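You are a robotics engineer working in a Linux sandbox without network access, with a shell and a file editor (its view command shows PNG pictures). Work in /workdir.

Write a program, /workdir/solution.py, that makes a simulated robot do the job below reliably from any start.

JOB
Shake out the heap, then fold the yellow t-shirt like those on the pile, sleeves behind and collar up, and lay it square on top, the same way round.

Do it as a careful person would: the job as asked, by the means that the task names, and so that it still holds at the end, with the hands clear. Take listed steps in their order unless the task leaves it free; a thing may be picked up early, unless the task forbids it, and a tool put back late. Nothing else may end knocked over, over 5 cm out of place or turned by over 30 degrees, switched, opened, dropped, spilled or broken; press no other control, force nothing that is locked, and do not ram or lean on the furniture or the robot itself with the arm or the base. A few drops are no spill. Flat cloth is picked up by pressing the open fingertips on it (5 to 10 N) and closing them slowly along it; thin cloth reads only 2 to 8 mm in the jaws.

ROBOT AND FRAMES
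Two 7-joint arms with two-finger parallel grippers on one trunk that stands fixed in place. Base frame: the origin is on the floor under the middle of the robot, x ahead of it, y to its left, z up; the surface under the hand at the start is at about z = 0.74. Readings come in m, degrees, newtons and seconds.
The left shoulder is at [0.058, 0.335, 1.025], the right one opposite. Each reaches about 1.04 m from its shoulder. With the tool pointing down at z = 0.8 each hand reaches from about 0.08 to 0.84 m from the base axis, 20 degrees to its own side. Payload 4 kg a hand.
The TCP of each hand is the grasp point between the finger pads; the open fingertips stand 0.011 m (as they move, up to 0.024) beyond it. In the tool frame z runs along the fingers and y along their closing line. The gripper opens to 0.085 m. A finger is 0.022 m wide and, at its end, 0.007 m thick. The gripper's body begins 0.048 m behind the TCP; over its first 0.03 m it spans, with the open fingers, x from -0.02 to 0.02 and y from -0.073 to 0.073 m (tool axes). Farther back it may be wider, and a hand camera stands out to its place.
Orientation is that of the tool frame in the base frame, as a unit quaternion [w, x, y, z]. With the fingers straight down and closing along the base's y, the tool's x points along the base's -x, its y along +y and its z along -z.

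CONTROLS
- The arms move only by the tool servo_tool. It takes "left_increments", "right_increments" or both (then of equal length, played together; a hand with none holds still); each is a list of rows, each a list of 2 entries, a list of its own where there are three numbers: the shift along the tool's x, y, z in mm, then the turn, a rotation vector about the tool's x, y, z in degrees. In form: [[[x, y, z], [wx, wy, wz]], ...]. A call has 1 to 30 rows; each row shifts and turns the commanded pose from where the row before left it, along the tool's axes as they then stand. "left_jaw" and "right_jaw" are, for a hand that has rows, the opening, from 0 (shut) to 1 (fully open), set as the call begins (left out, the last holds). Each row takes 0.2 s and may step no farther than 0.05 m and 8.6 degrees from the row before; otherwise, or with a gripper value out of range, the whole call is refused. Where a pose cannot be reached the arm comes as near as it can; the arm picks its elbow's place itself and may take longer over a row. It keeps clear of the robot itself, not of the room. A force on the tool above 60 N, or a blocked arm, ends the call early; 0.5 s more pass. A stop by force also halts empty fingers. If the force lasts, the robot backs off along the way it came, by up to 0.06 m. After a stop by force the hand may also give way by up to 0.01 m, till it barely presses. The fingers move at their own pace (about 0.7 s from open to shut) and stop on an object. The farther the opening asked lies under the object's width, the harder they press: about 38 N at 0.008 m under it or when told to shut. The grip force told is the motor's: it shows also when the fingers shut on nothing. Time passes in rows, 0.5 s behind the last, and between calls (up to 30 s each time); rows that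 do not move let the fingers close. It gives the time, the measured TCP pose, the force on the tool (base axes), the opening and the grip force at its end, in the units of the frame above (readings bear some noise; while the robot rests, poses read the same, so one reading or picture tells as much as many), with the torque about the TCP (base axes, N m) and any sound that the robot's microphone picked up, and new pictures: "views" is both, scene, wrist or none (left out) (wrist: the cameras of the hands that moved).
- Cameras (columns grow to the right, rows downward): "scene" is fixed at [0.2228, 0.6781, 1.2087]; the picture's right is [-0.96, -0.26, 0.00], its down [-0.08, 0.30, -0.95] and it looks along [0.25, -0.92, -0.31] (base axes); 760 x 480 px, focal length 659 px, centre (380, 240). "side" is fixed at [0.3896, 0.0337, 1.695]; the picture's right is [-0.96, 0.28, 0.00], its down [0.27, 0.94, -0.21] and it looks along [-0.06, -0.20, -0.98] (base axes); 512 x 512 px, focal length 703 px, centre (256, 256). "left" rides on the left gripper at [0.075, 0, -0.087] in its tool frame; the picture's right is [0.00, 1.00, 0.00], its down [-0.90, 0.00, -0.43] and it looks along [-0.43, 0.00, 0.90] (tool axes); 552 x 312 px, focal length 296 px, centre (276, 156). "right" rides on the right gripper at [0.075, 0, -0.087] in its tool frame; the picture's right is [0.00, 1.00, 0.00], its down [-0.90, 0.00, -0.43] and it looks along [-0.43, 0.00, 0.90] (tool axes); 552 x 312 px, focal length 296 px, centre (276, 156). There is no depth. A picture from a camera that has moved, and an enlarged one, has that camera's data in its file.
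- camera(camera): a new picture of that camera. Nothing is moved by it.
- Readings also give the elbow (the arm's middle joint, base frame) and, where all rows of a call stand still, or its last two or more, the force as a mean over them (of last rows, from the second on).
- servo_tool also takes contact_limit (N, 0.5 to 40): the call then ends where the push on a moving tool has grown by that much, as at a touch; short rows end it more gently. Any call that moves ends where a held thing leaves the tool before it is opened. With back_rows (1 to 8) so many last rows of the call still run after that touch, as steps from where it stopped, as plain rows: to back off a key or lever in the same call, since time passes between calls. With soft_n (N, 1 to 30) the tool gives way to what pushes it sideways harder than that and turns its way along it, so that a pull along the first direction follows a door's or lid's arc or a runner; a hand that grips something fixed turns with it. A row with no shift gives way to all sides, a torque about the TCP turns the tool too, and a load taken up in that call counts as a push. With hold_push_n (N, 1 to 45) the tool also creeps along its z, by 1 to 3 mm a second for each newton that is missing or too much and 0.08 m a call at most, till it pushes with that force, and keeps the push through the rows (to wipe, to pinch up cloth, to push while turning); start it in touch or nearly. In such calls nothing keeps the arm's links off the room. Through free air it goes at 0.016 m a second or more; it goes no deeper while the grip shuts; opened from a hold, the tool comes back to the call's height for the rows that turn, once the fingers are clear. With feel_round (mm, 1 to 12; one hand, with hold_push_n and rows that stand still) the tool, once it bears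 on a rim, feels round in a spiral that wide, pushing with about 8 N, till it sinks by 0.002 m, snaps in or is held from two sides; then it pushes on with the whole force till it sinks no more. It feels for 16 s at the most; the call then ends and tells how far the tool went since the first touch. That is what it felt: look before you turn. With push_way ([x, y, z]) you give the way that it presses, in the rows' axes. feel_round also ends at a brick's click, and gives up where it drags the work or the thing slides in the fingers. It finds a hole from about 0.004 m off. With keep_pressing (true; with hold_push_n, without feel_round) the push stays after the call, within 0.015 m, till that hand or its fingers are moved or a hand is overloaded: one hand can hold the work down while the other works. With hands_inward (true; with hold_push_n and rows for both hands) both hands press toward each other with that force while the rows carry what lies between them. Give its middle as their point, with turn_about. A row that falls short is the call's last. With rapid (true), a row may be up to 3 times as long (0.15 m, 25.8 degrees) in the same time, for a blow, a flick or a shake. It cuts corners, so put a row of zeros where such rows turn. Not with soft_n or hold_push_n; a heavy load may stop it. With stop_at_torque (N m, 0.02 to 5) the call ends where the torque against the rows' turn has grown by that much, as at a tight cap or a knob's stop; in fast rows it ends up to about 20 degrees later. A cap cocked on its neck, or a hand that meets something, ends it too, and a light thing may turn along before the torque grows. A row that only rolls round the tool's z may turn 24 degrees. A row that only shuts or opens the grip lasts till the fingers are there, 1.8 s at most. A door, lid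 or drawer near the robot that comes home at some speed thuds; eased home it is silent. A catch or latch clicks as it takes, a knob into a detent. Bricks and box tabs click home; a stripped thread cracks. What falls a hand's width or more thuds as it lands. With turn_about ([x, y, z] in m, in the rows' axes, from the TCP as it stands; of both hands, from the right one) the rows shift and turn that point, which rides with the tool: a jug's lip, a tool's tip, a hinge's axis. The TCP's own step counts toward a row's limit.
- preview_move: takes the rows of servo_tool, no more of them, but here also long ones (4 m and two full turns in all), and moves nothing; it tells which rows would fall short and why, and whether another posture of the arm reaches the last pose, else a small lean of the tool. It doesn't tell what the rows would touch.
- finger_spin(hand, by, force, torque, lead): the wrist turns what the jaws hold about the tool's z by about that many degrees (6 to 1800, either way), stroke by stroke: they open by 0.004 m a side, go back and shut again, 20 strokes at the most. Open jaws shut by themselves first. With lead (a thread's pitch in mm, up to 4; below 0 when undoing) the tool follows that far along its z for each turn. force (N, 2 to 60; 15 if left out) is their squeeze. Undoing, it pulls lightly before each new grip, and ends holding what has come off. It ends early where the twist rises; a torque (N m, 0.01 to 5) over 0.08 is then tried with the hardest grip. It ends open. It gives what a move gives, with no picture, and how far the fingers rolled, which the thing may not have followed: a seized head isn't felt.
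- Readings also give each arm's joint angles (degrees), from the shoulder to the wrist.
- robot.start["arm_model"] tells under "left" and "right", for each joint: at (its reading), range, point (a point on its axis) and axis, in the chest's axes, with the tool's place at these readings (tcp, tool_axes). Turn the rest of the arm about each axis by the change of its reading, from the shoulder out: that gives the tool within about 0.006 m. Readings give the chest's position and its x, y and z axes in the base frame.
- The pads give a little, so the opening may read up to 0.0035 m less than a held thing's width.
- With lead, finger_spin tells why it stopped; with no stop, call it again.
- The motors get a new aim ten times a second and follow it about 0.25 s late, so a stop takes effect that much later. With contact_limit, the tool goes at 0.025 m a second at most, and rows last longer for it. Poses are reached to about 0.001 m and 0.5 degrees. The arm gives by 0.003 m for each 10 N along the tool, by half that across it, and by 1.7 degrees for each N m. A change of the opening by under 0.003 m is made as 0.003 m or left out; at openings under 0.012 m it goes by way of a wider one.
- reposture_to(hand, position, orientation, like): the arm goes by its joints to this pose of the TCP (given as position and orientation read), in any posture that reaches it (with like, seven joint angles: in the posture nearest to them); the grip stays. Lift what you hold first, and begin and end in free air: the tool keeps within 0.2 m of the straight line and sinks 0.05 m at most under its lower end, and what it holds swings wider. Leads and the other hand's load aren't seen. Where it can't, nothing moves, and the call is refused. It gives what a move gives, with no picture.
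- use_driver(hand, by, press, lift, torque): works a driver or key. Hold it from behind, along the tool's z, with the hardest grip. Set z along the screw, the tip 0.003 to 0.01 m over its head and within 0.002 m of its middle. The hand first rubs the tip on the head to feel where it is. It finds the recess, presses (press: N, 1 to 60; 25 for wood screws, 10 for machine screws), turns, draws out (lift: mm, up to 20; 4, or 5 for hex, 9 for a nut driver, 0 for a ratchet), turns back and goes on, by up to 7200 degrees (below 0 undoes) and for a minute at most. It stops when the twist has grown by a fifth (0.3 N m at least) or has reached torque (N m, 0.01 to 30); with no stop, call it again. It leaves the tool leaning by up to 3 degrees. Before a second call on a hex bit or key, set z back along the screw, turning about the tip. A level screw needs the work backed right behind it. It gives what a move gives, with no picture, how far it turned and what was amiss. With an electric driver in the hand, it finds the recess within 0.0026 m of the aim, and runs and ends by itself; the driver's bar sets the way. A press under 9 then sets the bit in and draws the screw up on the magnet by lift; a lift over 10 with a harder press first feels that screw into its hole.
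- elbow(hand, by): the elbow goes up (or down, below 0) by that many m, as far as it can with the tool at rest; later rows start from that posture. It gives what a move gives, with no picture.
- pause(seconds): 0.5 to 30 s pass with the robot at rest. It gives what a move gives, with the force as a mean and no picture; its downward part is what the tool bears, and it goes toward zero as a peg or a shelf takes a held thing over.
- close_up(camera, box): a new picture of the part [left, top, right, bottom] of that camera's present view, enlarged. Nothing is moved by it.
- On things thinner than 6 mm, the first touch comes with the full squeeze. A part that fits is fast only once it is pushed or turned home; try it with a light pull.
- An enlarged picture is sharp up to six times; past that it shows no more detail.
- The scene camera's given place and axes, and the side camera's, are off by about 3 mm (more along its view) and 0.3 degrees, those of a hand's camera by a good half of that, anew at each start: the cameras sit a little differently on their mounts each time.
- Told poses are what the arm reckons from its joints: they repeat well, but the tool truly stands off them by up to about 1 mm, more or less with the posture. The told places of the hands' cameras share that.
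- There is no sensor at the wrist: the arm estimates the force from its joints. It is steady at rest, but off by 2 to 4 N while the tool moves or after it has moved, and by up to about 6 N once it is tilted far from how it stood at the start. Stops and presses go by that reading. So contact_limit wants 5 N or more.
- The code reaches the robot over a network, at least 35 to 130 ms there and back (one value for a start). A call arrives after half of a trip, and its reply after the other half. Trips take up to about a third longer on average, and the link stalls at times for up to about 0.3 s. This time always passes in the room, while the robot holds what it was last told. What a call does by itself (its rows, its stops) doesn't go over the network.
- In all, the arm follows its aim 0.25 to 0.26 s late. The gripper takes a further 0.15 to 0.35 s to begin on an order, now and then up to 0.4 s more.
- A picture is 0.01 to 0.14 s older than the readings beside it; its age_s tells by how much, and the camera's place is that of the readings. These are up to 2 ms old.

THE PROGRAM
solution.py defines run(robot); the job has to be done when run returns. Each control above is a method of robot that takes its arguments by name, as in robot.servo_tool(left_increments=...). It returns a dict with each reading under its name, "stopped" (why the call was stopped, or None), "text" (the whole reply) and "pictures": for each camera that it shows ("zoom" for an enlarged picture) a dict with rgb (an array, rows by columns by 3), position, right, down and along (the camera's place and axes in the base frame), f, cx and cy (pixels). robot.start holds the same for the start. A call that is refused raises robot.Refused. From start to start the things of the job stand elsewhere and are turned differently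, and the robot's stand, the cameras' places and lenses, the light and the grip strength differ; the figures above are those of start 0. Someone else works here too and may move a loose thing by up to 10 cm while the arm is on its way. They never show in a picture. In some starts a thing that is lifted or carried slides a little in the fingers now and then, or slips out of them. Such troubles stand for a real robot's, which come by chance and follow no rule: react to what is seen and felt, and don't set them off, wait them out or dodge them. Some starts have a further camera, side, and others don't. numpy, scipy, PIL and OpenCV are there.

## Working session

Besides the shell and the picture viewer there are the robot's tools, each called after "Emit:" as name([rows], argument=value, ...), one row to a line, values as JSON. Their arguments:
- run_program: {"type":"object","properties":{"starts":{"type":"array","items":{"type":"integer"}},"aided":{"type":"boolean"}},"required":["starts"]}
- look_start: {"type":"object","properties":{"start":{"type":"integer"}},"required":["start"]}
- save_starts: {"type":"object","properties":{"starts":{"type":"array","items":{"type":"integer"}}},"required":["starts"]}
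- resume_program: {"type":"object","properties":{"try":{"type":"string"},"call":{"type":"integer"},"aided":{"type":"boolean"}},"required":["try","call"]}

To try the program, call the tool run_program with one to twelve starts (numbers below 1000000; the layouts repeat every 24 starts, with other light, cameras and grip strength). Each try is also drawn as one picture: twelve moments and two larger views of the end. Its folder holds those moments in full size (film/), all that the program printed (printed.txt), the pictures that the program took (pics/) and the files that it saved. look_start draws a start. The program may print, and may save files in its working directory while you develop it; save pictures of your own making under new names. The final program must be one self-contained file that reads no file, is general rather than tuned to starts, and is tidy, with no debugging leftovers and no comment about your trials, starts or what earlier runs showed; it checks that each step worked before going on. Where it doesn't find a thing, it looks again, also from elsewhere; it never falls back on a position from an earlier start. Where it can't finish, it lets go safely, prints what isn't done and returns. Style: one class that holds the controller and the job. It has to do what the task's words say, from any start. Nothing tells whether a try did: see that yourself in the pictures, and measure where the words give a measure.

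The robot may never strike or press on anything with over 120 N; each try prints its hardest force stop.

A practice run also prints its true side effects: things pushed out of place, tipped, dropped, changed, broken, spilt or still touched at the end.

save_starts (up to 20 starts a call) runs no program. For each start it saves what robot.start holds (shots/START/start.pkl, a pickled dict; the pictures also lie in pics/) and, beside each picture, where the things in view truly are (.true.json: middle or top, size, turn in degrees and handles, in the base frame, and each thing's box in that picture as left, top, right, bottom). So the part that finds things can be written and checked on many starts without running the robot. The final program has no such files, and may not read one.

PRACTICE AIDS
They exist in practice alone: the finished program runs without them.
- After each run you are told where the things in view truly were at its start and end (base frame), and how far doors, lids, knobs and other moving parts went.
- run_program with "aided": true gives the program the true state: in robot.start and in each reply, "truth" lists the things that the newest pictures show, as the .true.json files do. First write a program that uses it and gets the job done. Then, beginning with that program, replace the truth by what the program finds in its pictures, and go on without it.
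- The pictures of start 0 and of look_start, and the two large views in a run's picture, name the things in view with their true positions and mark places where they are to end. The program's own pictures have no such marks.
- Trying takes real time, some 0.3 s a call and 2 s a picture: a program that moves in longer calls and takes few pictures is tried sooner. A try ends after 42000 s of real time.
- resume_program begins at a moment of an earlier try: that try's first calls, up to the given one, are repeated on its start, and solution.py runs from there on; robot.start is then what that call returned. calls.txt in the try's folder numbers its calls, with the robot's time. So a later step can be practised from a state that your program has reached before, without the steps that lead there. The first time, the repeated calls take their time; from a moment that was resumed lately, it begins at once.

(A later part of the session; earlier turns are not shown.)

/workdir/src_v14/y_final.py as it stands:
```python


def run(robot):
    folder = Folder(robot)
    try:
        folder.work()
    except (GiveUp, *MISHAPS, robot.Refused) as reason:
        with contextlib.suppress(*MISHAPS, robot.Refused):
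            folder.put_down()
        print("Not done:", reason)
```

View /workdir/s3004a.png

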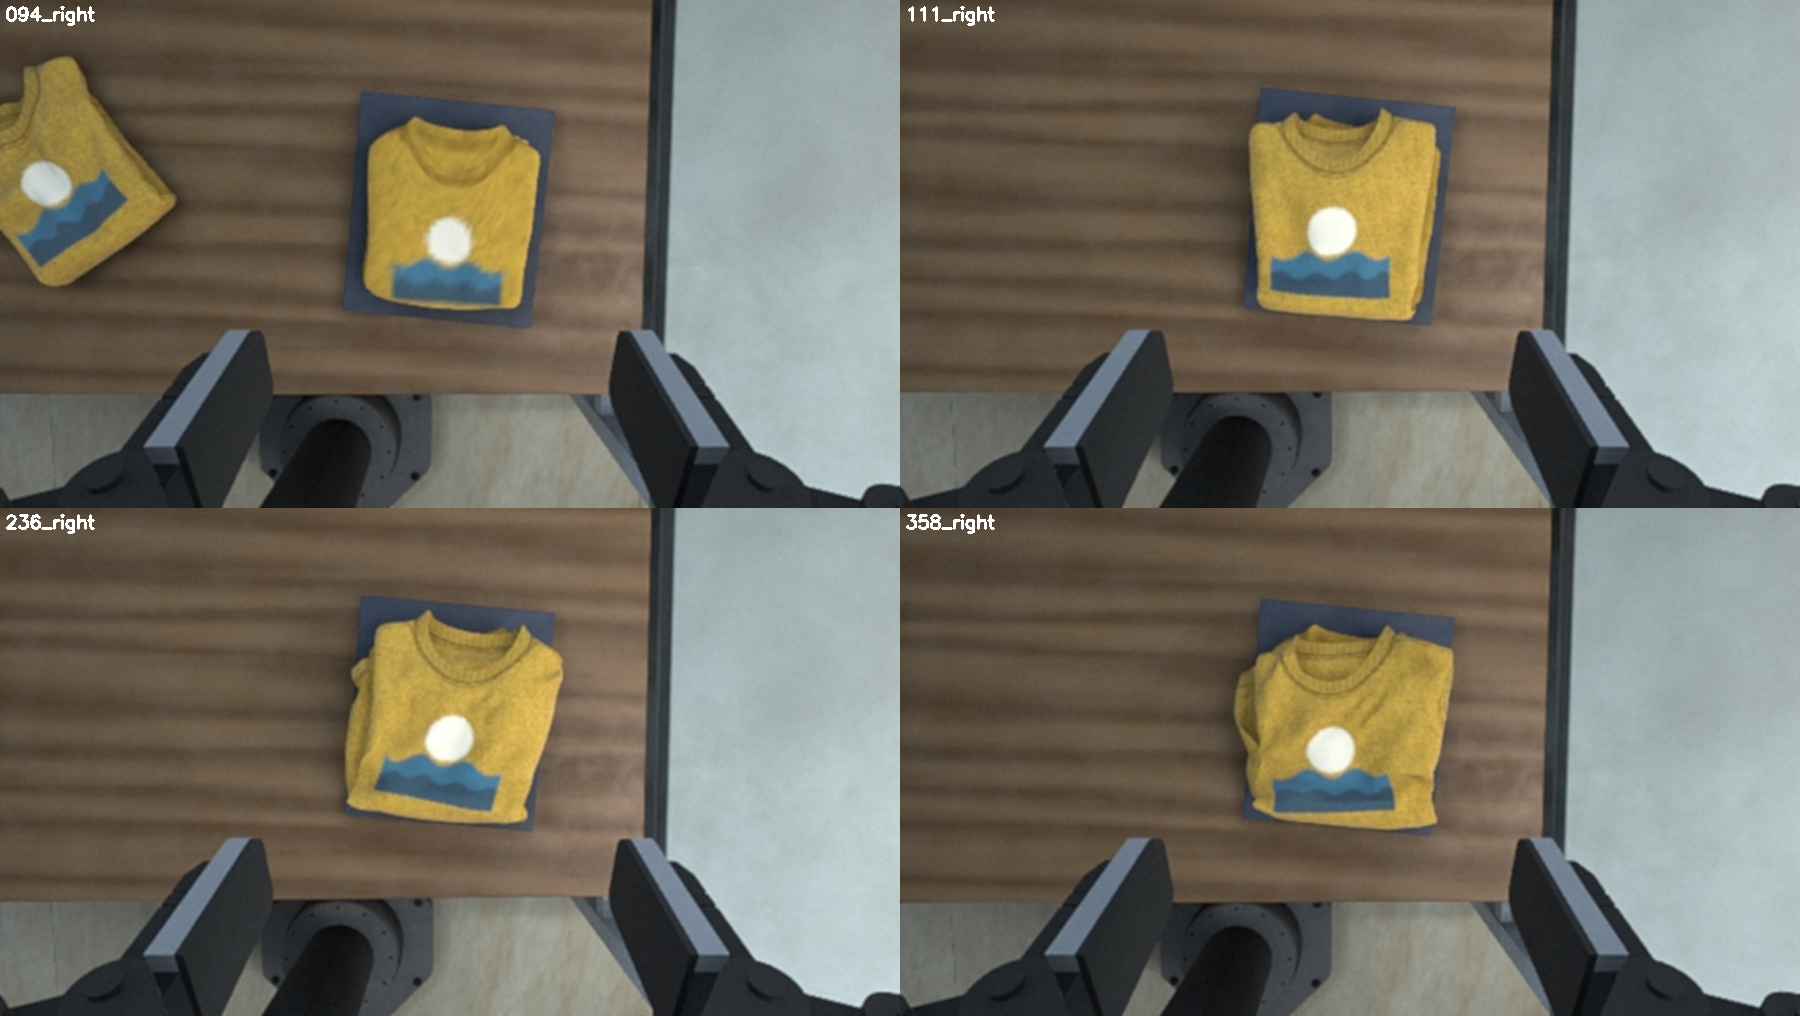

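View /workdir/s3004b.png

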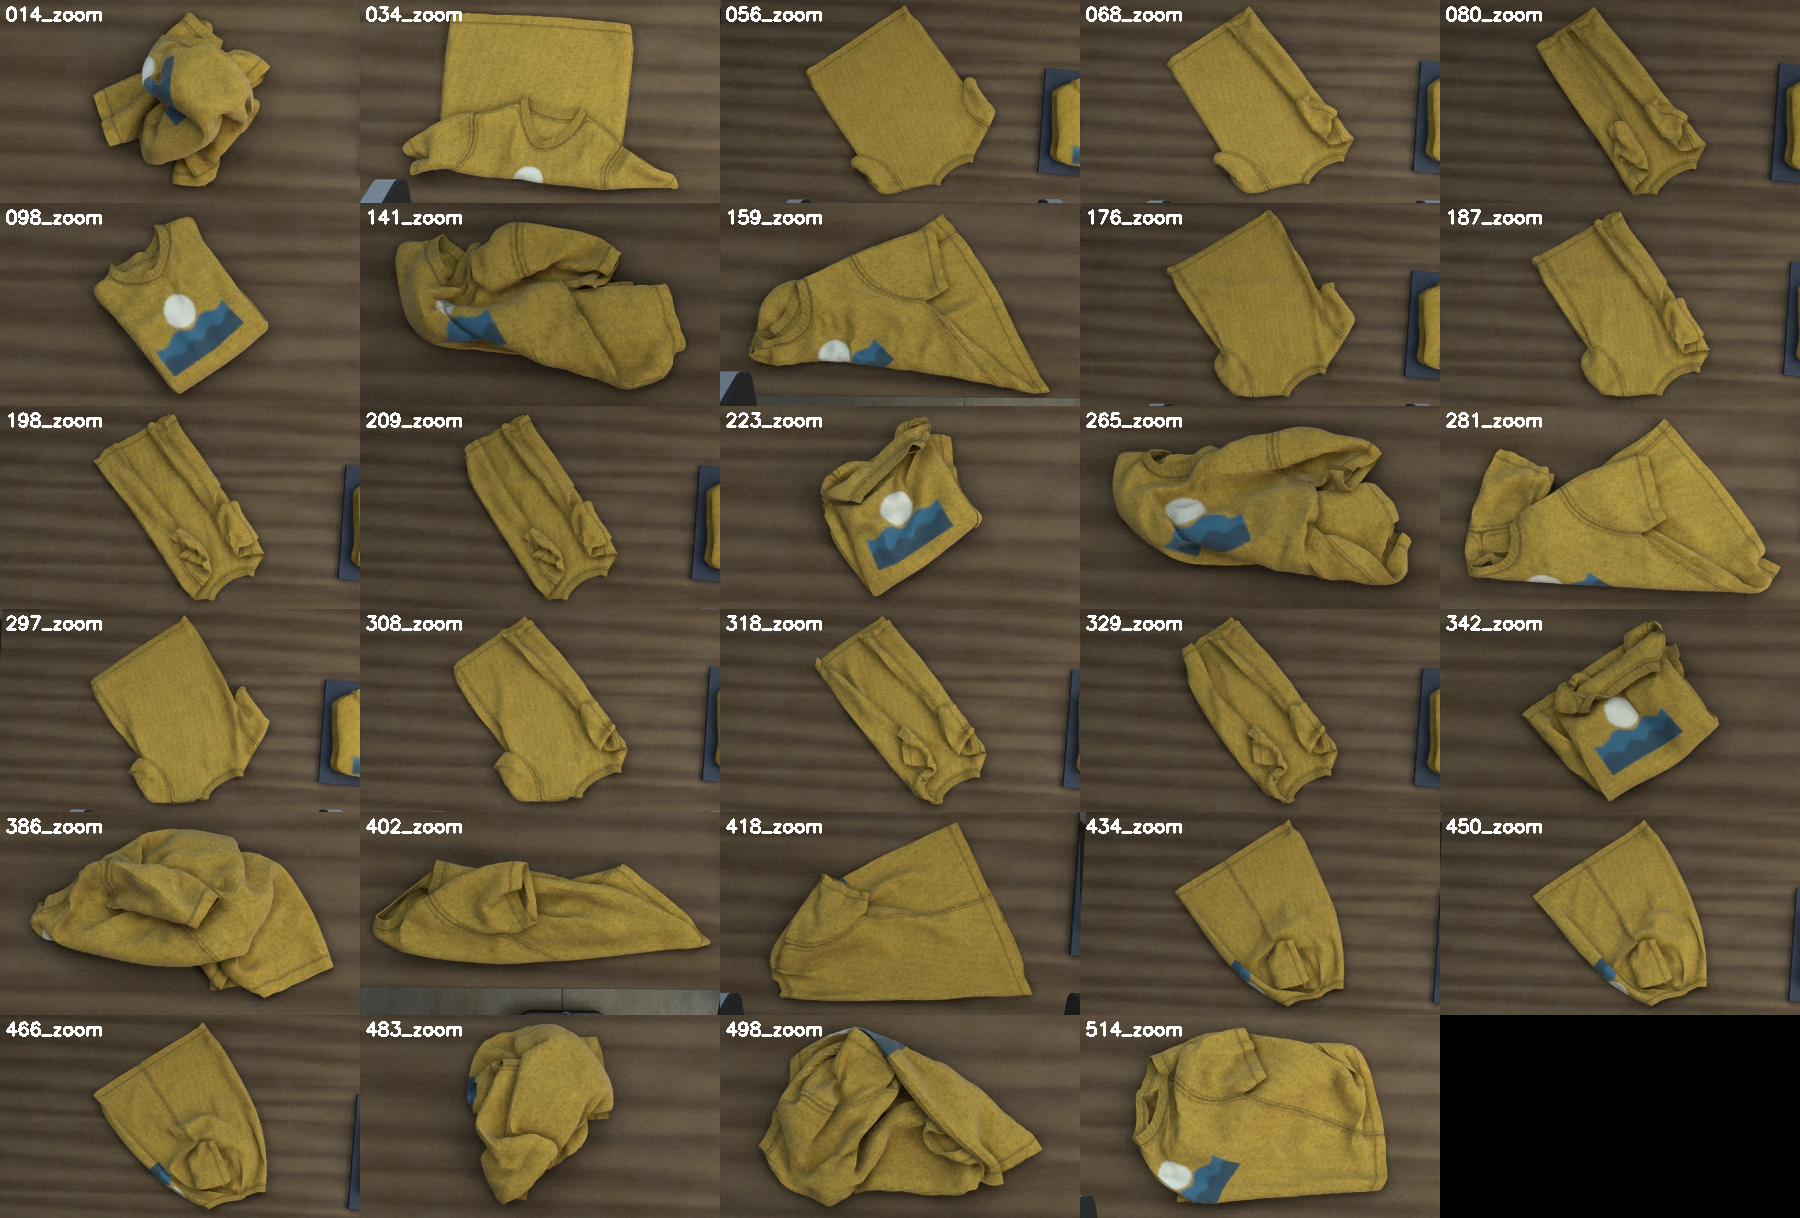

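View /workdir/s3014b.png

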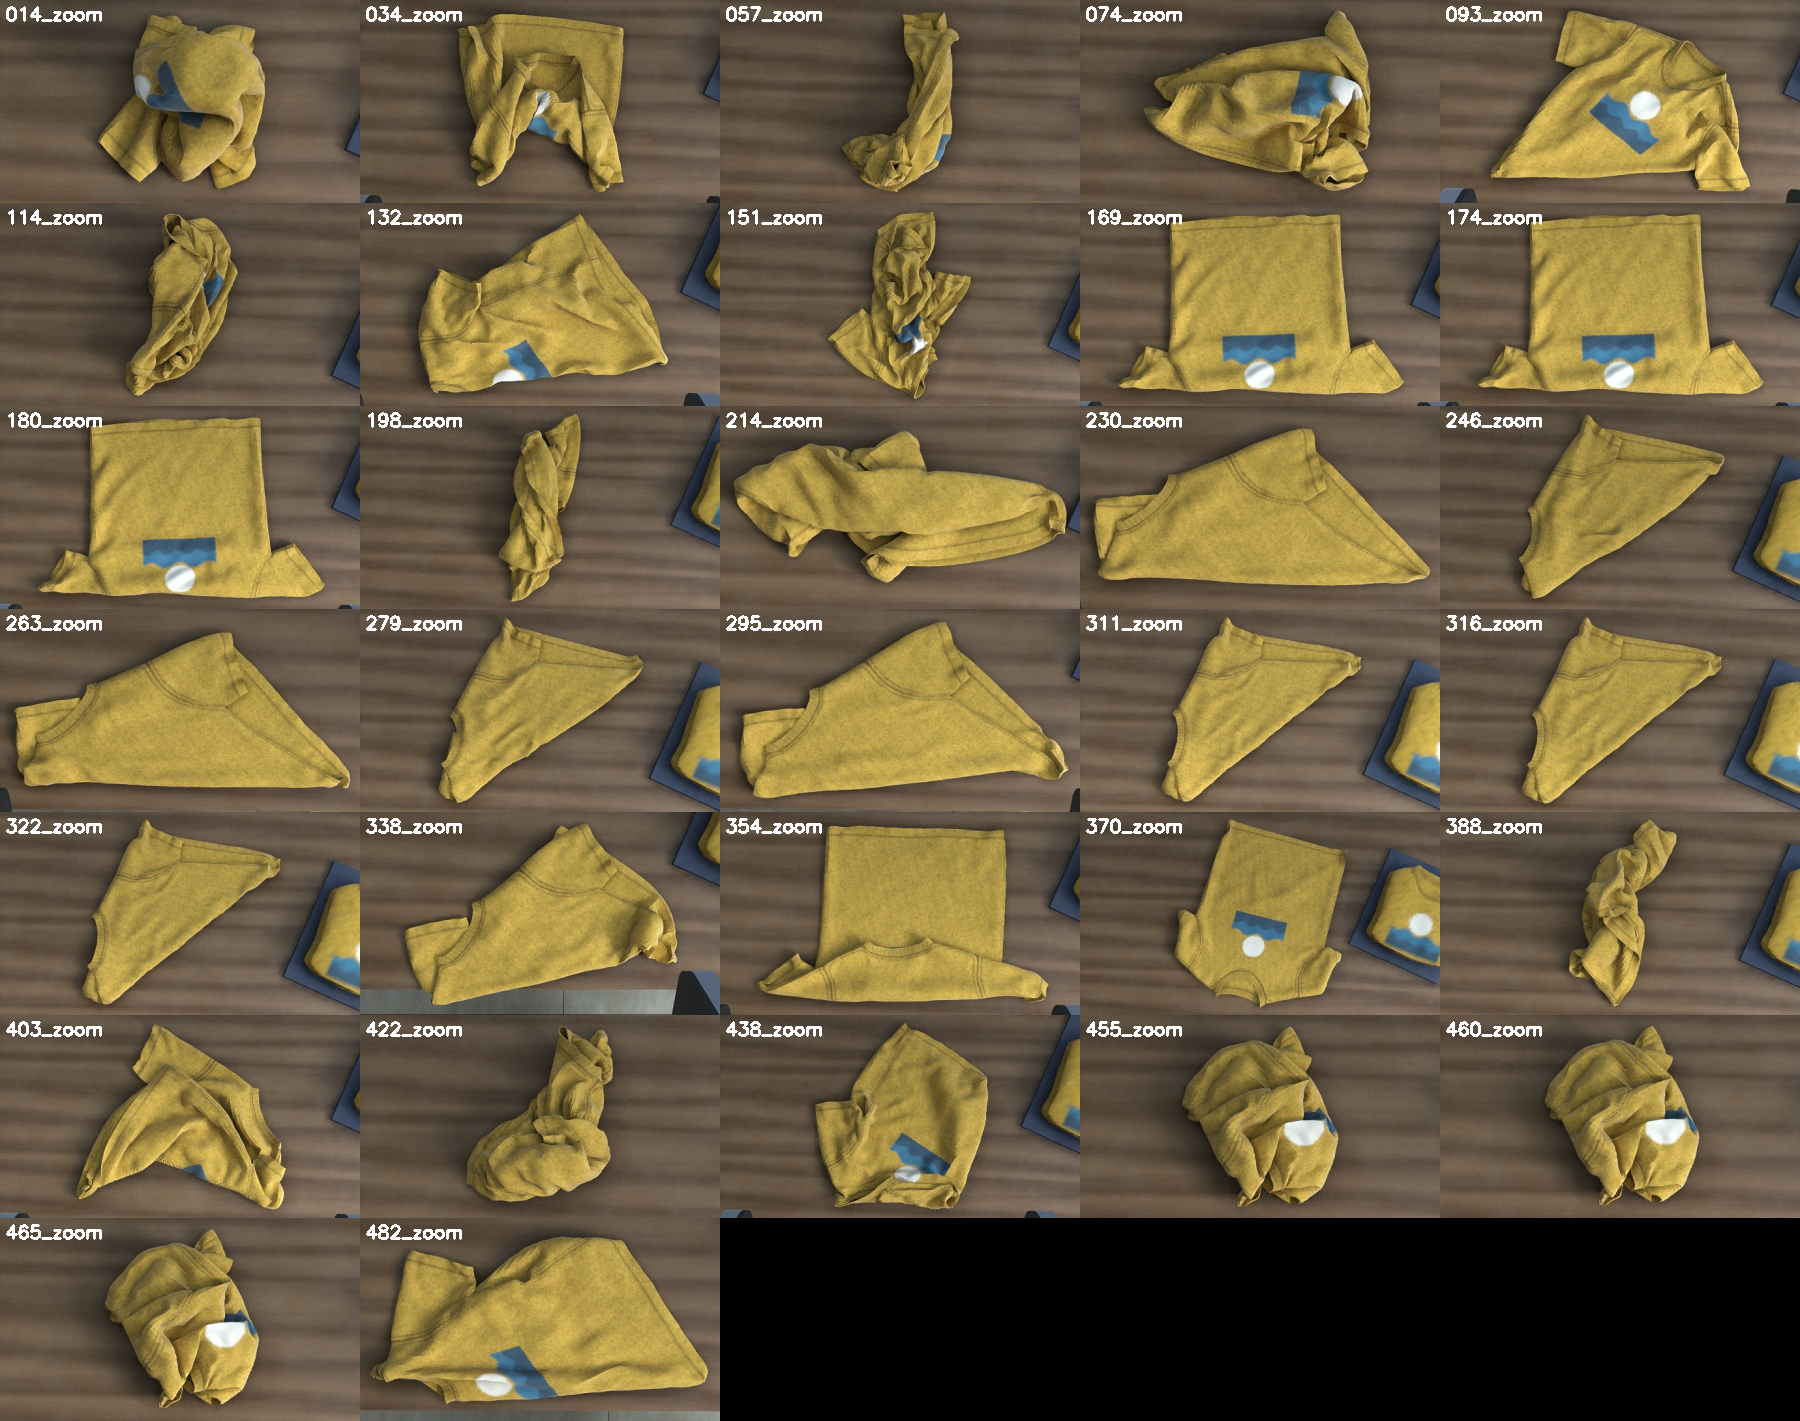

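```bash
cd /workdir && cut -c1-230 runs/023_start3014/calls.txt | sed -n 1,62p; tail -8 runs/023_start3014/calls.txt | cut -c1-400; grep -c . runs/023_start3014/calls.txt
```

```text
1 8.5 s reposture_to
2 16.3 s reposture_to
3 17.1 s servo_tool
4 19.9 s servo_tool
5 21.5 s servo_tool
6 23.4 s servo_tool
7 25.0 s servo_tool
8 32.9 s servo_tool
9 33.7 s servo_tool
10 34.3 s close_up
11 38.6 s servo_tool
12 40.1 s servo_tool
13 41.3 s servo_tool
14 47.2 s servo_tool
15 50.5 s servo_tool
16 51.7 s servo_tool
17 52.7 s servo_tool
18 56.5 s servo_tool
19 61.2 s servo_tool
20 63.6 s servo_tool
21 65.1 s servo_tool
22 66.9 s servo_tool
23 70.5 s servo_tool
24 71.3 s servo_tool
25 71.7 s close_up
26 75.6 s servo_tool
27 77.1 s servo_tool
28 78.3 s servo_tool
29 84.1 s servo_tool
30 86.6 s servo_tool
31 88.9 s servo_tool
32 89.7 s servo_tool
33 92.4 s servo_tool
34 94.9 s servo_tool
35 96.3 s servo_tool
36 97.9 s servo_tool
37 99.7 s servo_tool
38 106.3 s reposture_to
39 110.7 s reposture_to
40 113.0 s servo_tool
41 114.6 s servo_tool
42 115.0 s close_up
43 117.3 s servo_tool
44 118.7 s servo_tool
45 120.0 s servo_tool
46 121.6 s servo_tool
47 122.5 s servo_tool
48 125.7 s servo_tool
49 129.5 s servo_tool
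50 133.7 s servo_tool
51 134.9 s servo_tool
52 137.1 s servo_tool
53 138.7 s servo_tool
54 140.8 s servo_tool
55 141.6 s servo_tool
56 142.0 s close_up
57 145.0 s servo_tool
58 146.5 s servo_tool
59 147.7 s servo_tool
60 153.6 s servo_tool
61 156.7 s servo_tool
62 161.2 s servo_tool
434 1058.8 s servo_tool
435 1059.6 s servo_tool
436 1062.7 s servo_tool
437 1064.2 s servo_tool
438 1065.6 s servo_tool
439 1067.3 s servo_tool
440 1071.5 s reposture_to
441 1075.9 s reposture_to
441
```

View /workdir/runs/023_start3014/film.png

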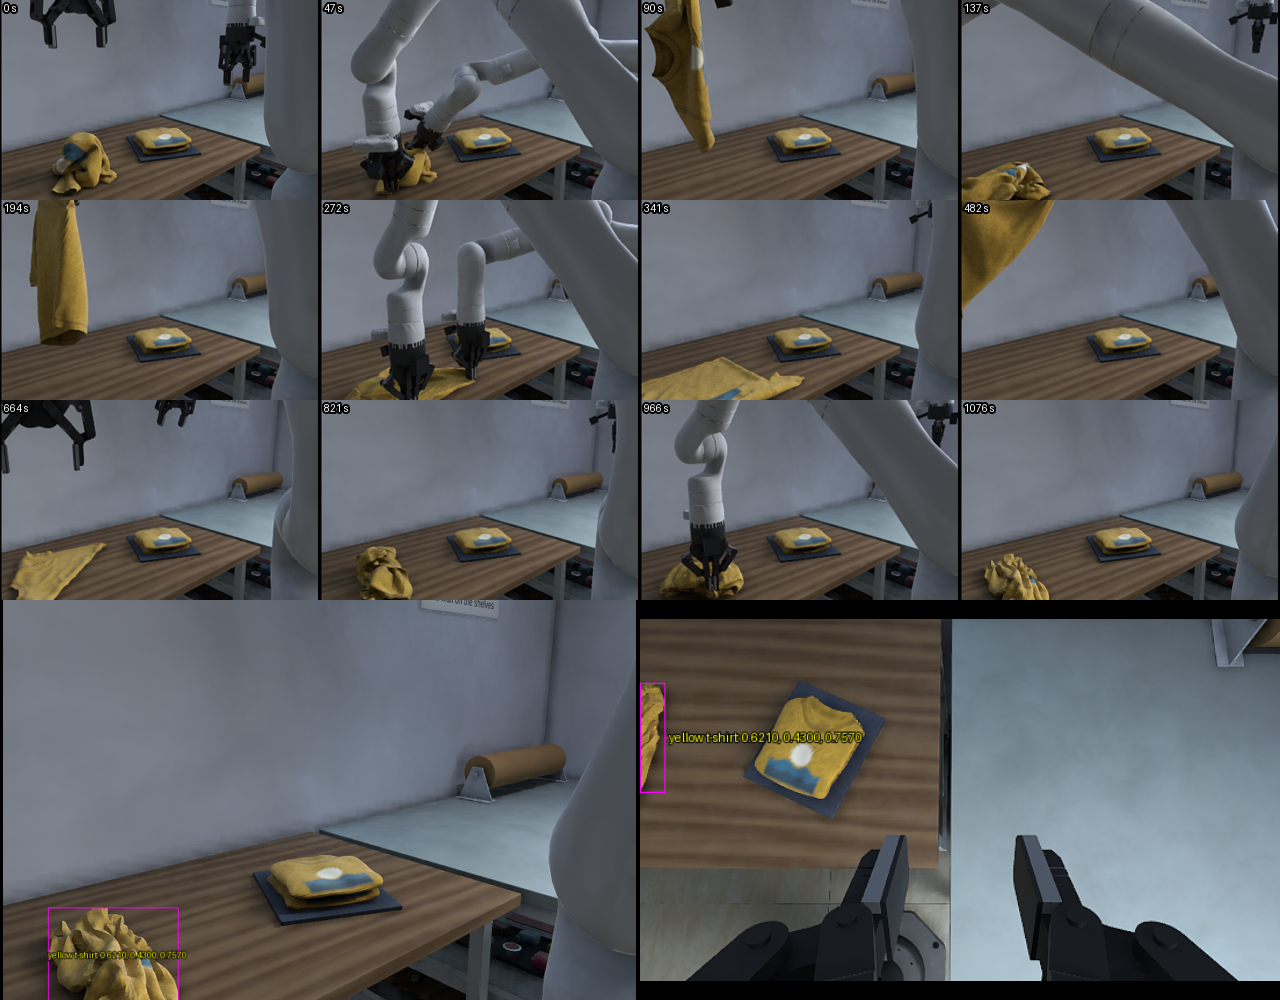

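```bash
cd /workdir && cat mock.py; cat mk_run.sh; cat mk_run2.sh; cat mk.sh; cat fin.sh; ls src; nproc; ls *.py | tr '\n' ' '
```

```text
"""kinematic smoke test: static picture of the table, no physics"""
import sys, os, pickle, numpy as np, cv2
from scipy.spatial.transform import Rotation as Rot
from ortho import load, proj
import kin
class Mock:
    class Refused(Exception): pass
    def __init__(s, pics):
        s.start=pickle.load(open('/workdir/shots/0/start.pkl','rb')); s.pics=pics; s.clock=0
        s.pose={h:(np.array(s.start[h+'_position']),Rot.from_quat(np.roll(s.start[h+'_orientation'],-1))) for h in('left','right')}
        s.q={h:np.array(s.start[h+'_joint angles']) for h in s.pose}; s.w=dict(left=.085,right=.085); s.check=True
    def render(s,h):
        p,R=s.pose[h]; c=dict(position=p+R.apply([.075,0,-.087]),right=R.apply([0,1,0]),down=R.apply([-.902,0,-.431]),along=R.apply([-.431,0,.902]),f=296.,cx=276.,cy=156.)
        u,v=np.meshgrid(np.arange(552)+.5,np.arange(312)+.5); d=c['along']+((u-276)/296)[...,None]*c['right']+((v-156)/296)[...,None]*c['down']
        P=c['position']+d*((0.76-c['position'][2])/np.minimum(d[...,2],-1e-3))[...,None]
        out=np.full((312,552,3),120,np.uint8)
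        for q in s.pics:
            uv=np.nan_to_num(proj(q,P),nan=-9).astype(np.float32); o=cv2.remap(q['rgb'],uv[...,0],uv[...,1],1,borderMode=cv2.BORDER_REPLICATE); ok=(uv[...,0]>0)&(uv[...,0]<552)&(uv[...,1]>0)&(uv[...,1]<230); out[ok]=o[ok]
        c['rgb']=out; return c
    def reply(s,hs=()):
        r=dict(stopped=None,text='',clock=s.clock,pictures={h:s.render(h) for h in hs})
        r['truth']=[dict(name='yellow t-shirt',own_corners=[[.40,.0,.75],[.40,.27,.75],[.68,.33,.75],[.68,-.06,.75]],neck=[.72,.135,.75],lies_open=0.9)]
        for h,(p,R) in s.pose.items(): r.update({h+'_position':p.tolist(),h+'_orientation':np.roll(R.as_quat(),1).tolist(),h+'_width':s.w[h],h+'_contact_force':[0,0,0],h+'_elbow':[.058,.335*(1 if h=='left' else -1),1.4]})
        return r
    def servo_tool(s,**k):
        hs=[h for h in s.pose if h+'_increments' in k]; m=3 if k.get('rapid') else 1
        assert len({len(k[h+'_increments']) for h in hs})==1
        for h in hs:
            assert 1<=len(k[h+'_increments'])<=30
            p,R=s.pose[h]
            for d,w in k[h+'_increments']:
                assert np.linalg.norm(d)<=50*m and np.linalg.norm(w)<=8.6*m,(d,w)
                p=p+R.apply(np.array(d)/1000); R=R*Rot.from_rotvec(w,degrees=True)
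                if s.check:
                    s.q[h],e,a=kin.ik(h,p,R,s.q[h])
                    if e>.003 or a>1: print('IK',h,p.round(3),round(e,3),round(a,1),s.q[h].round())
            s.pose[h]=(p,R)
            if h+'_jaw' in k: assert 0<=k[h+'_jaw']<=1; s.w[h]=max(.085*k[h+'_jaw'],.003)
        s.clock+=.2*len(k[hs[0]+'_increments'])+.6
        return s.reply(hs if k.get('views') else ())
    def reposture_to(s,hand,position,orientation,like):
        s.pose[hand]=(np.array(position),Rot.from_quat(np.roll(orientation,-1))); s.q[hand]=kin.ik(hand,*s.pose[hand],like)[0]; return s.reply()
    def camera(s,camera): return dict(pictures={camera:s.render(camera if camera in s.pose else 'left')})
    def close_up(s,camera,box): return dict(pictures={'zoom':s.render(camera)})
    def pause(s,seconds): return s.reply()
if __name__=='__main__':
    m=Mock([load(f) for f in sys.argv[2:]]); m.start['left_position']=pickle.load(open(f'/workdir/shots/{sys.argv[1]}/start.pkl','rb'))['left_position']; m.pose['left']=(np.array(m.start['left_position']),m.pose['left'][1])
    import solution
    os.makedirs('/tmp/mock',exist_ok=True); os.chdir('/tmp/mock'); solution.run(m); print('clock',m.clock)
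timeout 570 python3 mk_mock.py "$@" 2>&1 | cut -c1-220 | awk '/^IK/{n++; if(n<2)print; next}{print $0, (n?"(IK x" n ")":""); n=0}'
timeout 570 python3 mk_mock2.py "$@" 2>&1 | cut -c1-220 | awk '/^IK/{n++; if(n<2)print; next}{print $0, (n?"(IK x" n ")":""); n=0}'
cd /workdir; cat src/a_head.py src/b_motion.py src/c_vision.py src/d_job.py src/z_dev.py ${1:-src/y_run.py} > solution.py; python3 -m py_compile solution.py; date
cd /workdir; cat src/a_head.py src/b_motion.py src/c_vision.py src/d_job.py src/y_final.py > solution.py; python3 -m py_compile solution.py; wc -l solution.py; date
a_head.py
b_motion.py
c_vision.py
d_job.py
x_exp.py
y_final.py
y_gen.py
y_run.py
z_dev.py
2
ba.py base.py cp.py cr.py cs.py cs2.py cs3.py ds.py e16.py e17.py e18.py e18b.py ed.py ends.py eo.py exp1.py exp2.py exp3.py exp4.py final_v1.py fl.py fw.py g1.py gen.py gp.py hc.py hd.py hf.py hm.py hs.py kin.py m.py mk_mock.py mk_mock2.py mm.py mock.py mont.py mv.py off.py ortho.py pf.py pf2.py pk.py po.py pr.py rej.py sf.py sheet.py sk.py sl.py sl2.py sl3.py solution.py st.py stp.py strip.py sw.py sy.py t1.py t10.py t11.py t12.py t13.py t14.py t15.py t16.py t17.py t18.py t19.py t2.py t20.py t21.py t22.py t23.py t3.py t4.py t5.py t6.py t7.py t8.py t9.py tl.py 
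```

```bash
cd /workdir && cat kin.py; cat mk_mock.py; cat mk_mock2.py | head -60; cat src/z_dev.py | head -90; cat src/y_run.py
```

```text
import numpy as np, pickle
from scipy.spatial.transform import Rotation as Rot
from scipy.optimize import least_squares
from base import tool
S=pickle.load(open('shots/0/start.pkl','rb')); M=S['arm_model']; CH=np.array(S['chest position'])
def rod(a,t):
    K=np.array([[0,-a[2],a[1]],[a[2],0,-a[0]],[-a[1],a[0],0]]); return np.eye(3)+np.sin(t)*K+(1-np.cos(t))*K@K
def fk(h,q,pts=False):
    m=M[h]; R=np.eye(3); t=np.zeros(3); P=[]
    for i in range(7):
        a=np.array(m['axis'][i]); a/=np.linalg.norm(a); p=np.array(m['point'][i])
        P.append(R@p+t+CH)
        Ri=rod(a,np.radians(q[i]-m['at'][i])); t=t+R@(p-Ri@p); R=R@Ri
    out=(R@np.array(m['tcp'])+t+CH, R@np.array(m['tool_axes']).T)
    return out+(np.array(P),) if pts else out
def ik(h,p,R,q0=None):
    m=M[h]; q0=np.array(m['at'] if q0 is None else q0); lo,hi=np.array(m['range']).T
    Rm=R.as_matrix()
    def f(q):
        a,B=fk(h,q); return np.r_[(a-p)*100, (B-Rm).ravel()*20,(q-q0)*0.001]
    r=least_squares(f,np.clip(q0,lo+1,hi-1),bounds=(lo,hi))
    a,B=fk(h,r.x)
    return r.x,np.linalg.norm(a-p),np.degrees(Rot.from_matrix(B.T@Rm).magnitude())
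if __name__=='__main__':
    for z in [0.76,0.9,1.0,1.1,1.2,1.3]:
        print('z',z)
        for y in [-0.3,-0.1,0.1,0.3,0.5]:
            row=[]
            for x in [0.25,0.35,0.45,0.55,0.65,0.75,0.85]:
                q,e,a=ik('left',np.array([x,y,z]),tool(90))
                row.append(f"{'ok ' if e<0.002 and a<0.5 else 'NO '}{q[5]:4.0f}/{q[6]:4.0f}")
            print(y,' | '.join(row))
import sys,os,pickle,numpy as np,cv2,json,glob
sys.path.insert(0,'/workdir'); os.chdir('/workdir')
from mock import *
import solution as S, off
def poly(R,P):
    m=np.zeros(S.MAP.shape[:2],np.uint8); cv2.fillPoly(m,[np.array([S.cell_of(R.point(*p))[::-1] for p in P]).round().astype(np.int32)],1)
    return dict(shirt=m>0,blue=m>9,image=np.dstack([m*200]*3))
def tee(R,sides=()):
    h=R.length/2
    full=[(-h,.143),(h-.155,.145),(h-.16,.185),(h-.095,.21),(h-.05,.145),(h,.05),(h-.01,0)]; st=[(-h,.087),(h-.02,.087),(h,.05),(h-.01,0)]
    return poly(R,(st if 1 in sides else full)+[(a,-b) for a,b in (st if -1 in sides else full)[::-1]])
GEO={5:(.36,-.782,.286),14:(.41,-.238,.824),4:(.362,-.48,.58),16:(.36,-.584,.482),21:(.214,-.532,.534),6:(.21,-.534,.538),13:(.212,-.586,.484),12:(.262,-.482,.58),8:(.312,-.456,.532),0:(.21,-.53,.53),1:(.21,-.53,.53),11:(.26,-.53,.53),15:(.21,-.48,.48),20:(.26,-.484,.584),23:(.262,-.584,.486),17:(.26,-.48,.48),10:(.26,-.5,.5),9:(.31,-.6,.45),19:(.36,-.48,.48),22:(.36,-.53,.53)}
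GEO.update({7:(.36,-.478,.582),10:(.264,-.482,.582),11:(.214,-.536,.534),15:(.26,-.482,.576),17:(.214,-.486,.58),19:(.36,-.484,.582),22:(.314,-.538,.534)})
for s in map(int,sys.argv[1:]):
    os.chdir('/workdir'); m=Mock([]); m.render=lambda h:{}; T=off.true_pile(s); near,right,left=GEO.get(s,(.31,-.53,.53))
    heap=[t for f in glob.glob(f'shots/{s}/pics/*.true.json') for t in json.load(open(f))['things'] if t['name']=='yellow t-shirt'][0]
    os.makedirs(f'/tmp/mock/{s}',exist_ok=True); os.chdir(f'/tmp/mock/{s}')
    d=S.Dev(m); d.V={}; n=[0]; low=[9,None]; wall=[-9]
    send=d.send
    def spy(poses,*a,**k):
        for h,seq in poses.items():
            for p,R in seq:
                b=p+R.apply(S.HAND_BALLS[1:,:3]); r=S.HAND_BALLS[1:,3]; g=np.maximum(b[:,2]-r-0.789,T.outside(b[:,:2])-r).min(); g=min(g,(b[:,2]-r-.74).min()+.01)
                if g<low[0]: low[:]=g,(n[0],h)
                wall[:]=max(tuple(wall),((b[:,0]+r).max()-near-.572,n[0]))
        return send(poses,*a,**k)
    d.send=spy; d.snap=lambda n:None; d.on_table=np.ones(S.MAP.shape[:2],bool); d.classify=lambda *a:dict(yellow=np.linalg.norm(S.MAP-T.point(*d.V.get('spill',(0,0))),axis=-1)<.07)
    def survey():
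        d.withdraw(); d.near,d.far,d.right_end,d.left_end,d.pile,d.pile_top=near,near+.572,right,left,T._replace(length=.186,width=.174),.789
        hand='left' if T.middle[1]>.1 else 'right'; d.picture_over(T.middle+[0,.16 if T.middle[1]<S.SHOULDER[hand][1] else -.16],hand); d.picture_over(T.middle); d.choose_places()
    d.survey=survey; d.measure_pile=lambda p:None; d.lies_square=lambda s:bool(d.picture_over(T.middle)) or d.V.update(carried=1) or True
    second=lambda:S.Rectangle(np.array([d.near+.17,d.work_y]),S.direction(177),.385,.285)
    def look():
        y=d.work_y; hand='left' if y>0 else 'right'; y=np.clip(y,S.SHOULDER[hand][1]-.22,S.SHOULDER[hand][1]+.22)
        d.picture_from(hand,(np.array([max(d.near+0.075,0.32),y,1.32]),180.0*S.SIDE[hand],(30,0))); n[0]+=1; p=d.flat_place
        who=sys._getframe(1); name=who.f_code.co_name
        if name=='clear_pile': raise S.Setback('none')
        if name=='dump': v=tee(second()); n[0]-=1
        elif name=='shake_out': v=tee(second()) if n[0]<3 or p is None else tee(p)
        elif name=='fold_side': v=tee(p,((1,) if who.f_locals['side']==1 else (1,-1))[:2 if who.f_locals['folds']>=2-len(d.lastpinch) else -1])
        else: v=tee(S.Rectangle(p.point(-.095+d.drawn,0),-p.up,.2,.17),(1,-1)); v['blue']=v['shirt']
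        d.view=v; return v
    oc=np.array(heap['own_corners'])[:,:2]
    d.find_corners=lambda m:[(c+.01*S.unit(c-heap['centre'][:2]),S.unit(c-heap['centre'][:2]),.01) for c in oc[2:]]
    d.follow=lambda fr,*a:fr; pi=d.pinch; d.pinch=lambda plan,*a:setattr(d,'lastpinch',plan.points) or pi(plan,*a)
    carry=d.carry
    d.by=None; d.flat_place=None; combs=[0]
    def smooth(v,p):
        return True
    d.is_smooth=smooth; spread=d.spread
    def sp(view,corners,closing,goals,start,hang):
        r=spread(view,corners,closing,goals,start,hang)
        if r and hang>.31: e=np.mean(goals,axis=0); u=S.unit(start-e); d.flat_place=S.Rectangle(e+u*.1925,u,.385,.285)
        return r
    d.spread=sp; bd=d.best_draw
    def bd2(s): d.drawn=bd(s); return d.drawn
    d.best_draw=bd2; d.V.update(eval(os.environ.get('V','{}'))); S.__dict__.update({k:v for k,v in d.V.items() if k.isupper()})
    d.look=look; d.find_collar=lambda v,s:s.points(np.array([[.194,.045],[.187,-.045]])); d.find_hem=lambda v,l=None: None if n[0]==1 else second() if n[0]==2 or d.flat_place is None else d.flat_place
    try: S.ATTEMPTS=d.V.get('ATTEMPTS',1); d.work(); res='ok'
    except Exception as e: import traceback; res=traceback.format_exc()[-160:]
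    L=open('log.txt').read().splitlines()
    P=[eval(l.split('PINCH')[1]) for l in L if 'PINCH' in l]
    print(s,res,round(m.clock),d.flat_place and round(S.heading(d.flat_place.up)),len(d.flat_places),'gap',round(low[0],3),low[1],'wall',round(wall[0],3),wall[1],' '.join('/'.join(f"{v[1]}:{v[2]}" for v in p.values()) for p in P),*[l[13:] for l in L if 'PRINT' in l],'BY',d.by,'draw',getattr(d,'drawn',None),*[l[13:60] for l in L if 'NOTE test' in l],sum('NOPLAN' in l for l in L),flush=True)
import sys,os,pickle,numpy as np,cv2,json,glob
sys.path.insert(0,'/workdir'); os.chdir('/workdir')
from mock import *
import solution as S, off
def poly(R,P):
    m=np.zeros(S.MAP.shape[:2],np.uint8); cv2.fillPoly(m,[np.array([S.cell_of(R.point(*p))[::-1] for p in P]).round().astype(np.int32)],1)
    return dict(shirt=m>0,blue=m>9,image=np.dstack([m*200]*3))
def tee(R,sides=()):
    h=R.length/2
    full=[(-h,.143),(h-.155,.145),(h-.16,.185),(h-.095,.21),(h-.05,.145),(h,.05),(h-.01,0)]; st=[(-h,.087),(h-.02,.087),(h,.05),(h-.01,0)]
    return poly(R,(st if 1 in sides else full)+[(a,-b) for a,b in (st if -1 in sides else full)[::-1]])
GEO={5:(.36,-.782,.286),14:(.41,-.238,.824),4:(.362,-.48,.58),16:(.36,-.584,.482),21:(.214,-.532,.534),6:(.21,-.534,.538),13:(.212,-.586,.484),12:(.262,-.482,.58),8:(.312,-.456,.532),0:(.21,-.53,.53),1:(.21,-.53,.53),11:(.26,-.53,.53),15:(.21,-.48,.48),20:(.26,-.484,.584),23:(.262,-.584,.486),17:(.26,-.48,.48),10:(.26,-.5,.5),9:(.31,-.6,.45),19:(.36,-.48,.48),22:(.36,-.53,.53)}
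GEO.update({7:(.36,-.478,.582),10:(.264,-.482,.582),11:(.214,-.536,.534),15:(.26,-.482,.576),17:(.214,-.486,.58),19:(.36,-.484,.582),22:(.314,-.538,.534)})
for s in map(int,sys.argv[1:]):
    os.chdir('/workdir'); m=Mock([]); m.render=lambda h:{}; T=off.true_pile(s); near,right,left=GEO.get(s,(.31,-.53,.53))
    heap=[t for f in glob.glob(f'shots/{s}/pics/*.true.json') for t in json.load(open(f))['things'] if t['name']=='yellow t-shirt'][0]
    os.makedirs(f'/tmp/mock/{s}',exist_ok=True); os.chdir(f'/tmp/mock/{s}')
    d=S.Dev(m); d.V={}; n=[0]; low=[9,None]; wall=[-9]
    send=d.send
    def spy(poses,*a,**k):
        for h,seq in poses.items():
            for p,R in seq:
                b=p+R.apply(S.HAND_BALLS[1:,:3]); r=S.HAND_BALLS[1:,3]; g=np.maximum(b[:,2]-r-0.789,T.outside(b[:,:2])-r).min(); g=min(g,(b[:,2]-r-.74).min()+.01)
                if g<low[0]: low[:]=g,(n[0],h)
                wall[:]=max(tuple(wall),((b[:,0]+r).max()-near-.572,n[0]))
        return send(poses,*a,**k)
    d.send=spy; d.snap=lambda n:None; d.on_table=np.ones(S.MAP.shape[:2],bool); d.classify=lambda *a:dict(yellow=np.linalg.norm(S.MAP-T.point(*d.V.get('spill',(0,0))),axis=-1)<.07)
    def survey():
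        d.withdraw(); d.near,d.far,d.right_end,d.left_end,d.pile,d.pile_top=near,near+.572,right,left,T._replace(length=.186,width=.174),.789
        hand='left' if T.middle[1]>.1 else 'right'; d.picture_over(T.middle+[0,.16 if T.middle[1]<S.SHOULDER[hand][1] else -.16],hand); d.picture_over(T.middle); d.choose_places()
    d.survey=survey; d.measure_pile=lambda p:None; d.lies_square=lambda s:bool(d.picture_over(T.middle)) or d.V.update(carried=1) or True
    second=lambda:S.Rectangle(np.array([d.near+.17,d.work_y]),S.direction(177),.385,.285)
    def look():
        y=d.work_y; hand='left' if y>0 else 'right'; y=np.clip(y,S.SHOULDER[hand][1]-.22,S.SHOULDER[hand][1]+.22)
        d.picture_from(hand,(np.array([max(d.near+0.075,0.32),y,1.32]),180.0*S.SIDE[hand],(30,0))); n[0]+=1; p=d.flat_place
        who=sys._getframe(1); name=who.f_code.co_name
        if name=='clear_pile': raise S.Setback('none')
        if name=='dump': v=tee(second()); n[0]-=1
        elif name=='shake_out': v=tee(second()) if n[0]<3 or p is None else tee(p)
        elif name=='fold_side': v=tee(p,((1,) if who.f_locals['side']==1 else (1,-1))[:2 if who.f_locals['folds']>=2-len(d.lastpinch) else -1])
        else: v=tee(S.Rectangle(p.point(-.095+d.drawn,0),-p.up,.2,.17),(1,-1)); v['blue']=v['shirt']
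        d.view=v; return v
    oc=np.array(heap['own_corners'])[:,:2]
    d.find_corners=lambda m:[(c+.01*S.unit(c-heap['centre'][:2]),S.unit(c-heap['centre'][:2]),.01) for c in oc[2:]]
    d.follow=lambda fr,*a:fr; pi=d.pinch; d.pinch=lambda plan,*a:setattr(d,'lastpinch',plan.points) or pi(plan,*a)
    carry=d.carry
    d.by=None; d.flat_place=None; combs=[0]
    def smooth(v,p):
        return True
    d.is_smooth=smooth; spread=d.spread
    def sp(view,corners,closing,goals,start,hang):
        r=spread(view,corners,closing,goals,start,hang)
        if r and hang>.31: e=np.mean(goals,axis=0); u=S.unit(start-e); d.flat_place=S.Rectangle(e+u*.1925,u,.385,.285)
        return r
    d.spread=sp; bd=d.best_draw
    def bd2(s): d.drawn=bd(s); return d.drawn
    d.best_draw=bd2; d.V.update(eval(os.environ.get('V','{}'))); S.__dict__.update({k:v for k,v in d.V.items() if k.isupper()})
    d.look=look; d.find_collar=lambda v,s:s.points(np.array([[.194,.045],[.187,-.045]])); d.find_hem=lambda v,l=None: None if n[0]==1 else second() if n[0]==2 or d.flat_place is None else d.flat_place
    try: S.ATTEMPTS=d.V.get('ATTEMPTS',1); d.work(); res='ok'
    except Exception as e: import traceback; res=traceback.format_exc()[-160:]

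import time, builtins
class Dev(Folder):
    V = {}
    def __init__(self, robot):
        self.t0 = time.time(); self.k = 0; self.truths = {}; self.view = None
        self.logf = open("log.txt", "w")
        self.reading = robot.start
        outer = self
        globals()["print"] = lambda *a: outer.log("PRINT", *a)
        class Spy:
            start = robot.start; Refused = robot.Refused; n = 0
            def __getattr__(s, name):
                def call(**kw):
                    r = getattr(robot, name)(**kw); s.n += 1
                    for t in r.get("truth") or []: outer.truths[t["name"]] = t
                    odd = {k: str(v)[:60] for k, v in r.items() if not k.startswith(("left_", "right_", "chest", "left joints", "right joints", "stopped in")) and k not in ("text", "clock", "pictures", "truth", "stops so far") and v is not None and "times" not in k}
                    if "clock" in r:
                        f = lambda v, n=3: " ".join(f"{x:.{n}f}" for x in v)
                        outer.log(f"#{s.n} {name} rows={len(kw.get('left_increments') or kw.get('right_increments') or [])}", {k: v for k, v in kw.items() if "incr" not in k and "jaw" not in k and k not in ("position", "orientation", "like")}, *[f"| {h[0]} {f(r[h+'_position'],4)} E {f(r[h+'_elbow'],2) if h+'_elbow' in r else ''} F {f(r[h+'_contact_force'],1)} w {r[h+'_width']*1000:.1f}" for h in HANDS if h + "_increments" in kw or name == "elbow"], ("ODD " + str(odd)) if odd else "", clock=r["clock"])
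                    return r
                return call
        super().__init__(Spy())
    def log(self, *a, clock=None):
        builtins.print(f"[{time.time()-self.t0:5.0f} {clock or self.reading.get('clock', 0):5.1f}]", *a, file=self.logf, flush=True)
    def note(self, *a):
        self.log("NOTE", *[f"R({x.middle.round(3)} {heading(x.up):.1f} L{x.length:.3f} W{x.width:.3f})" if isinstance(x, Rectangle) else np.round(x, 3) if isinstance(x, (np.ndarray, float)) else x for x in a])
    def choose_places(self):
        self.flat_places = None; super().choose_places()
        self.flat_places.sort(key=lambda p: -np.sign(heading(p.up)) * self.V.get("prefer", 0))
        self.note(self.near, self.far, self.right_end, self.left_end, self.pile, self.pile_top, self.work_y, self.flat_places[0], [round(heading(p.up)) for p in self.flat_places])
    def is_smooth(self, view, packet):
        along, aside = packet.local(MAP)
        chest = morph(view["yellow"], cv2.MORPH_ERODE, 0.006) & (along > 0.01) & (along < packet.length / 2) & (abs(aside) < 0.06)
        self.note("smooth", float((cv2.morphologyEx(view["light"], cv2.MORPH_BLACKHAT, disc(0.012))[chest] > 0.25).mean()))
        return super().is_smooth(view, packet)
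    def best_draw(self, strip):
        d = super().best_draw(strip); self.note("draw", d); return d
    def clear_pile(self):
        self.note("clear_pile"); super().clear_pile(); self.note("cleared")
    def dump(self, off):
        view = self.look(); mid = MAP[view["shirt"]].mean(0); end = self.pile.point(*off)
        (hand, point), = self.pinch(self.share_out([mid], direction(0), [end]), 0.05, mid + 0.01).items()
        self.lead([({hand: point}, 0.45), ({hand: end}, 0.45), ({hand: end}, 0.1)], 0.06); self.let_go(opening=0.05); self.snap("dump")
        raise Setback("dumped")
    def look_at_pile(self):
        super().look_at_pile(); self.note("pile", self.pile, "call", self.robot.n)
    def look(self):
        self.view = super().look(); self.show("look"); return self.view
    def find_hem(self, view):
        shirt = super().find_hem(view); self.note("hem", shirt)
        if self.V.pop("toss_first", 0):
            self.toss_off_table(view); view.update(self.look()); return self.find_hem(view)
        return shirt
    def shake_out(self):
        if self.V.get("dump"): self.dump(self.V.pop("dump"))
        r = super().shake_out(); self.note("flat", r[1], "call", self.robot.n)
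        if self.V.get("stop"): raise GiveUp("stopped")
        return r
    def fold_side(self, *a):
        r = super().fold_side(*a); self.note("side", r[1], "strip", fit_rectangle(r[0]["shirt"], r[1].up), "call", self.robot.n); return r
    def find_packet(self, up):
        try: p = super().find_packet(up)
        finally: self.note("packet fit", fit_rectangle(self.view["shirt"], up), area(self.view["blue"]))
        self.note("packet", p); return p
    def snap(self, name):
        try:
            r = self.robot.camera(camera="scene"); self.j = getattr(self, "j", 0) + 1
            cv2.imwrite(f"c{self.j}_{name}.jpg", r["pictures"]["scene"]["rgb"][..., ::-1])
        except Exception as e: self.log("snap failed", e)
    def lead(self, *a):
        import sys
        super().lead(*a)
        if sys._getframe(1).f_code.co_name == "carry":
            self.leads = getattr(self, "leads", 0) + 1
            n, hands = self.V.get("slip", (0, ()))
            if n == self.leads:
                self.V["stop"] = 1; self.stand(hands, 3, dict.fromkeys(hands, 0.03)); self.stand(hands, 3, dict.fromkeys(hands, 0.0)); self.snap("slip"); self.check_hold()
    def stretch(self, *a):
        s = super().stretch(*a); self.note("span", s); return s
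    def plan_grips(self, points, closing, goals):
        try:
            r = super().plan_grips(points, closing, goals); self.planned = (closing,); return r
        except Setback as e:
            if self.flat_places: self.log("NOPLAN", e, {h[0]: (points[h].round(2).tolist(), goals[h].round(2).tolist()) for h in points})
            raise
    def pinch(self, plan, *a, **k):
        points, closing = plan.points, self.planned[0]
        self.log("PINCH", {h[0]: (points[h].round(3).tolist(), round(float((plan.twist[h] + 90 + bearing(points) - heading(closing) + 90) % 180 - 90)), round(float(np.linalg.norm(plan.tilts[h])))) for h in points})
        self.show("look", points.values(), again=True)

def run(robot):
    dev_run(robot, {})
```

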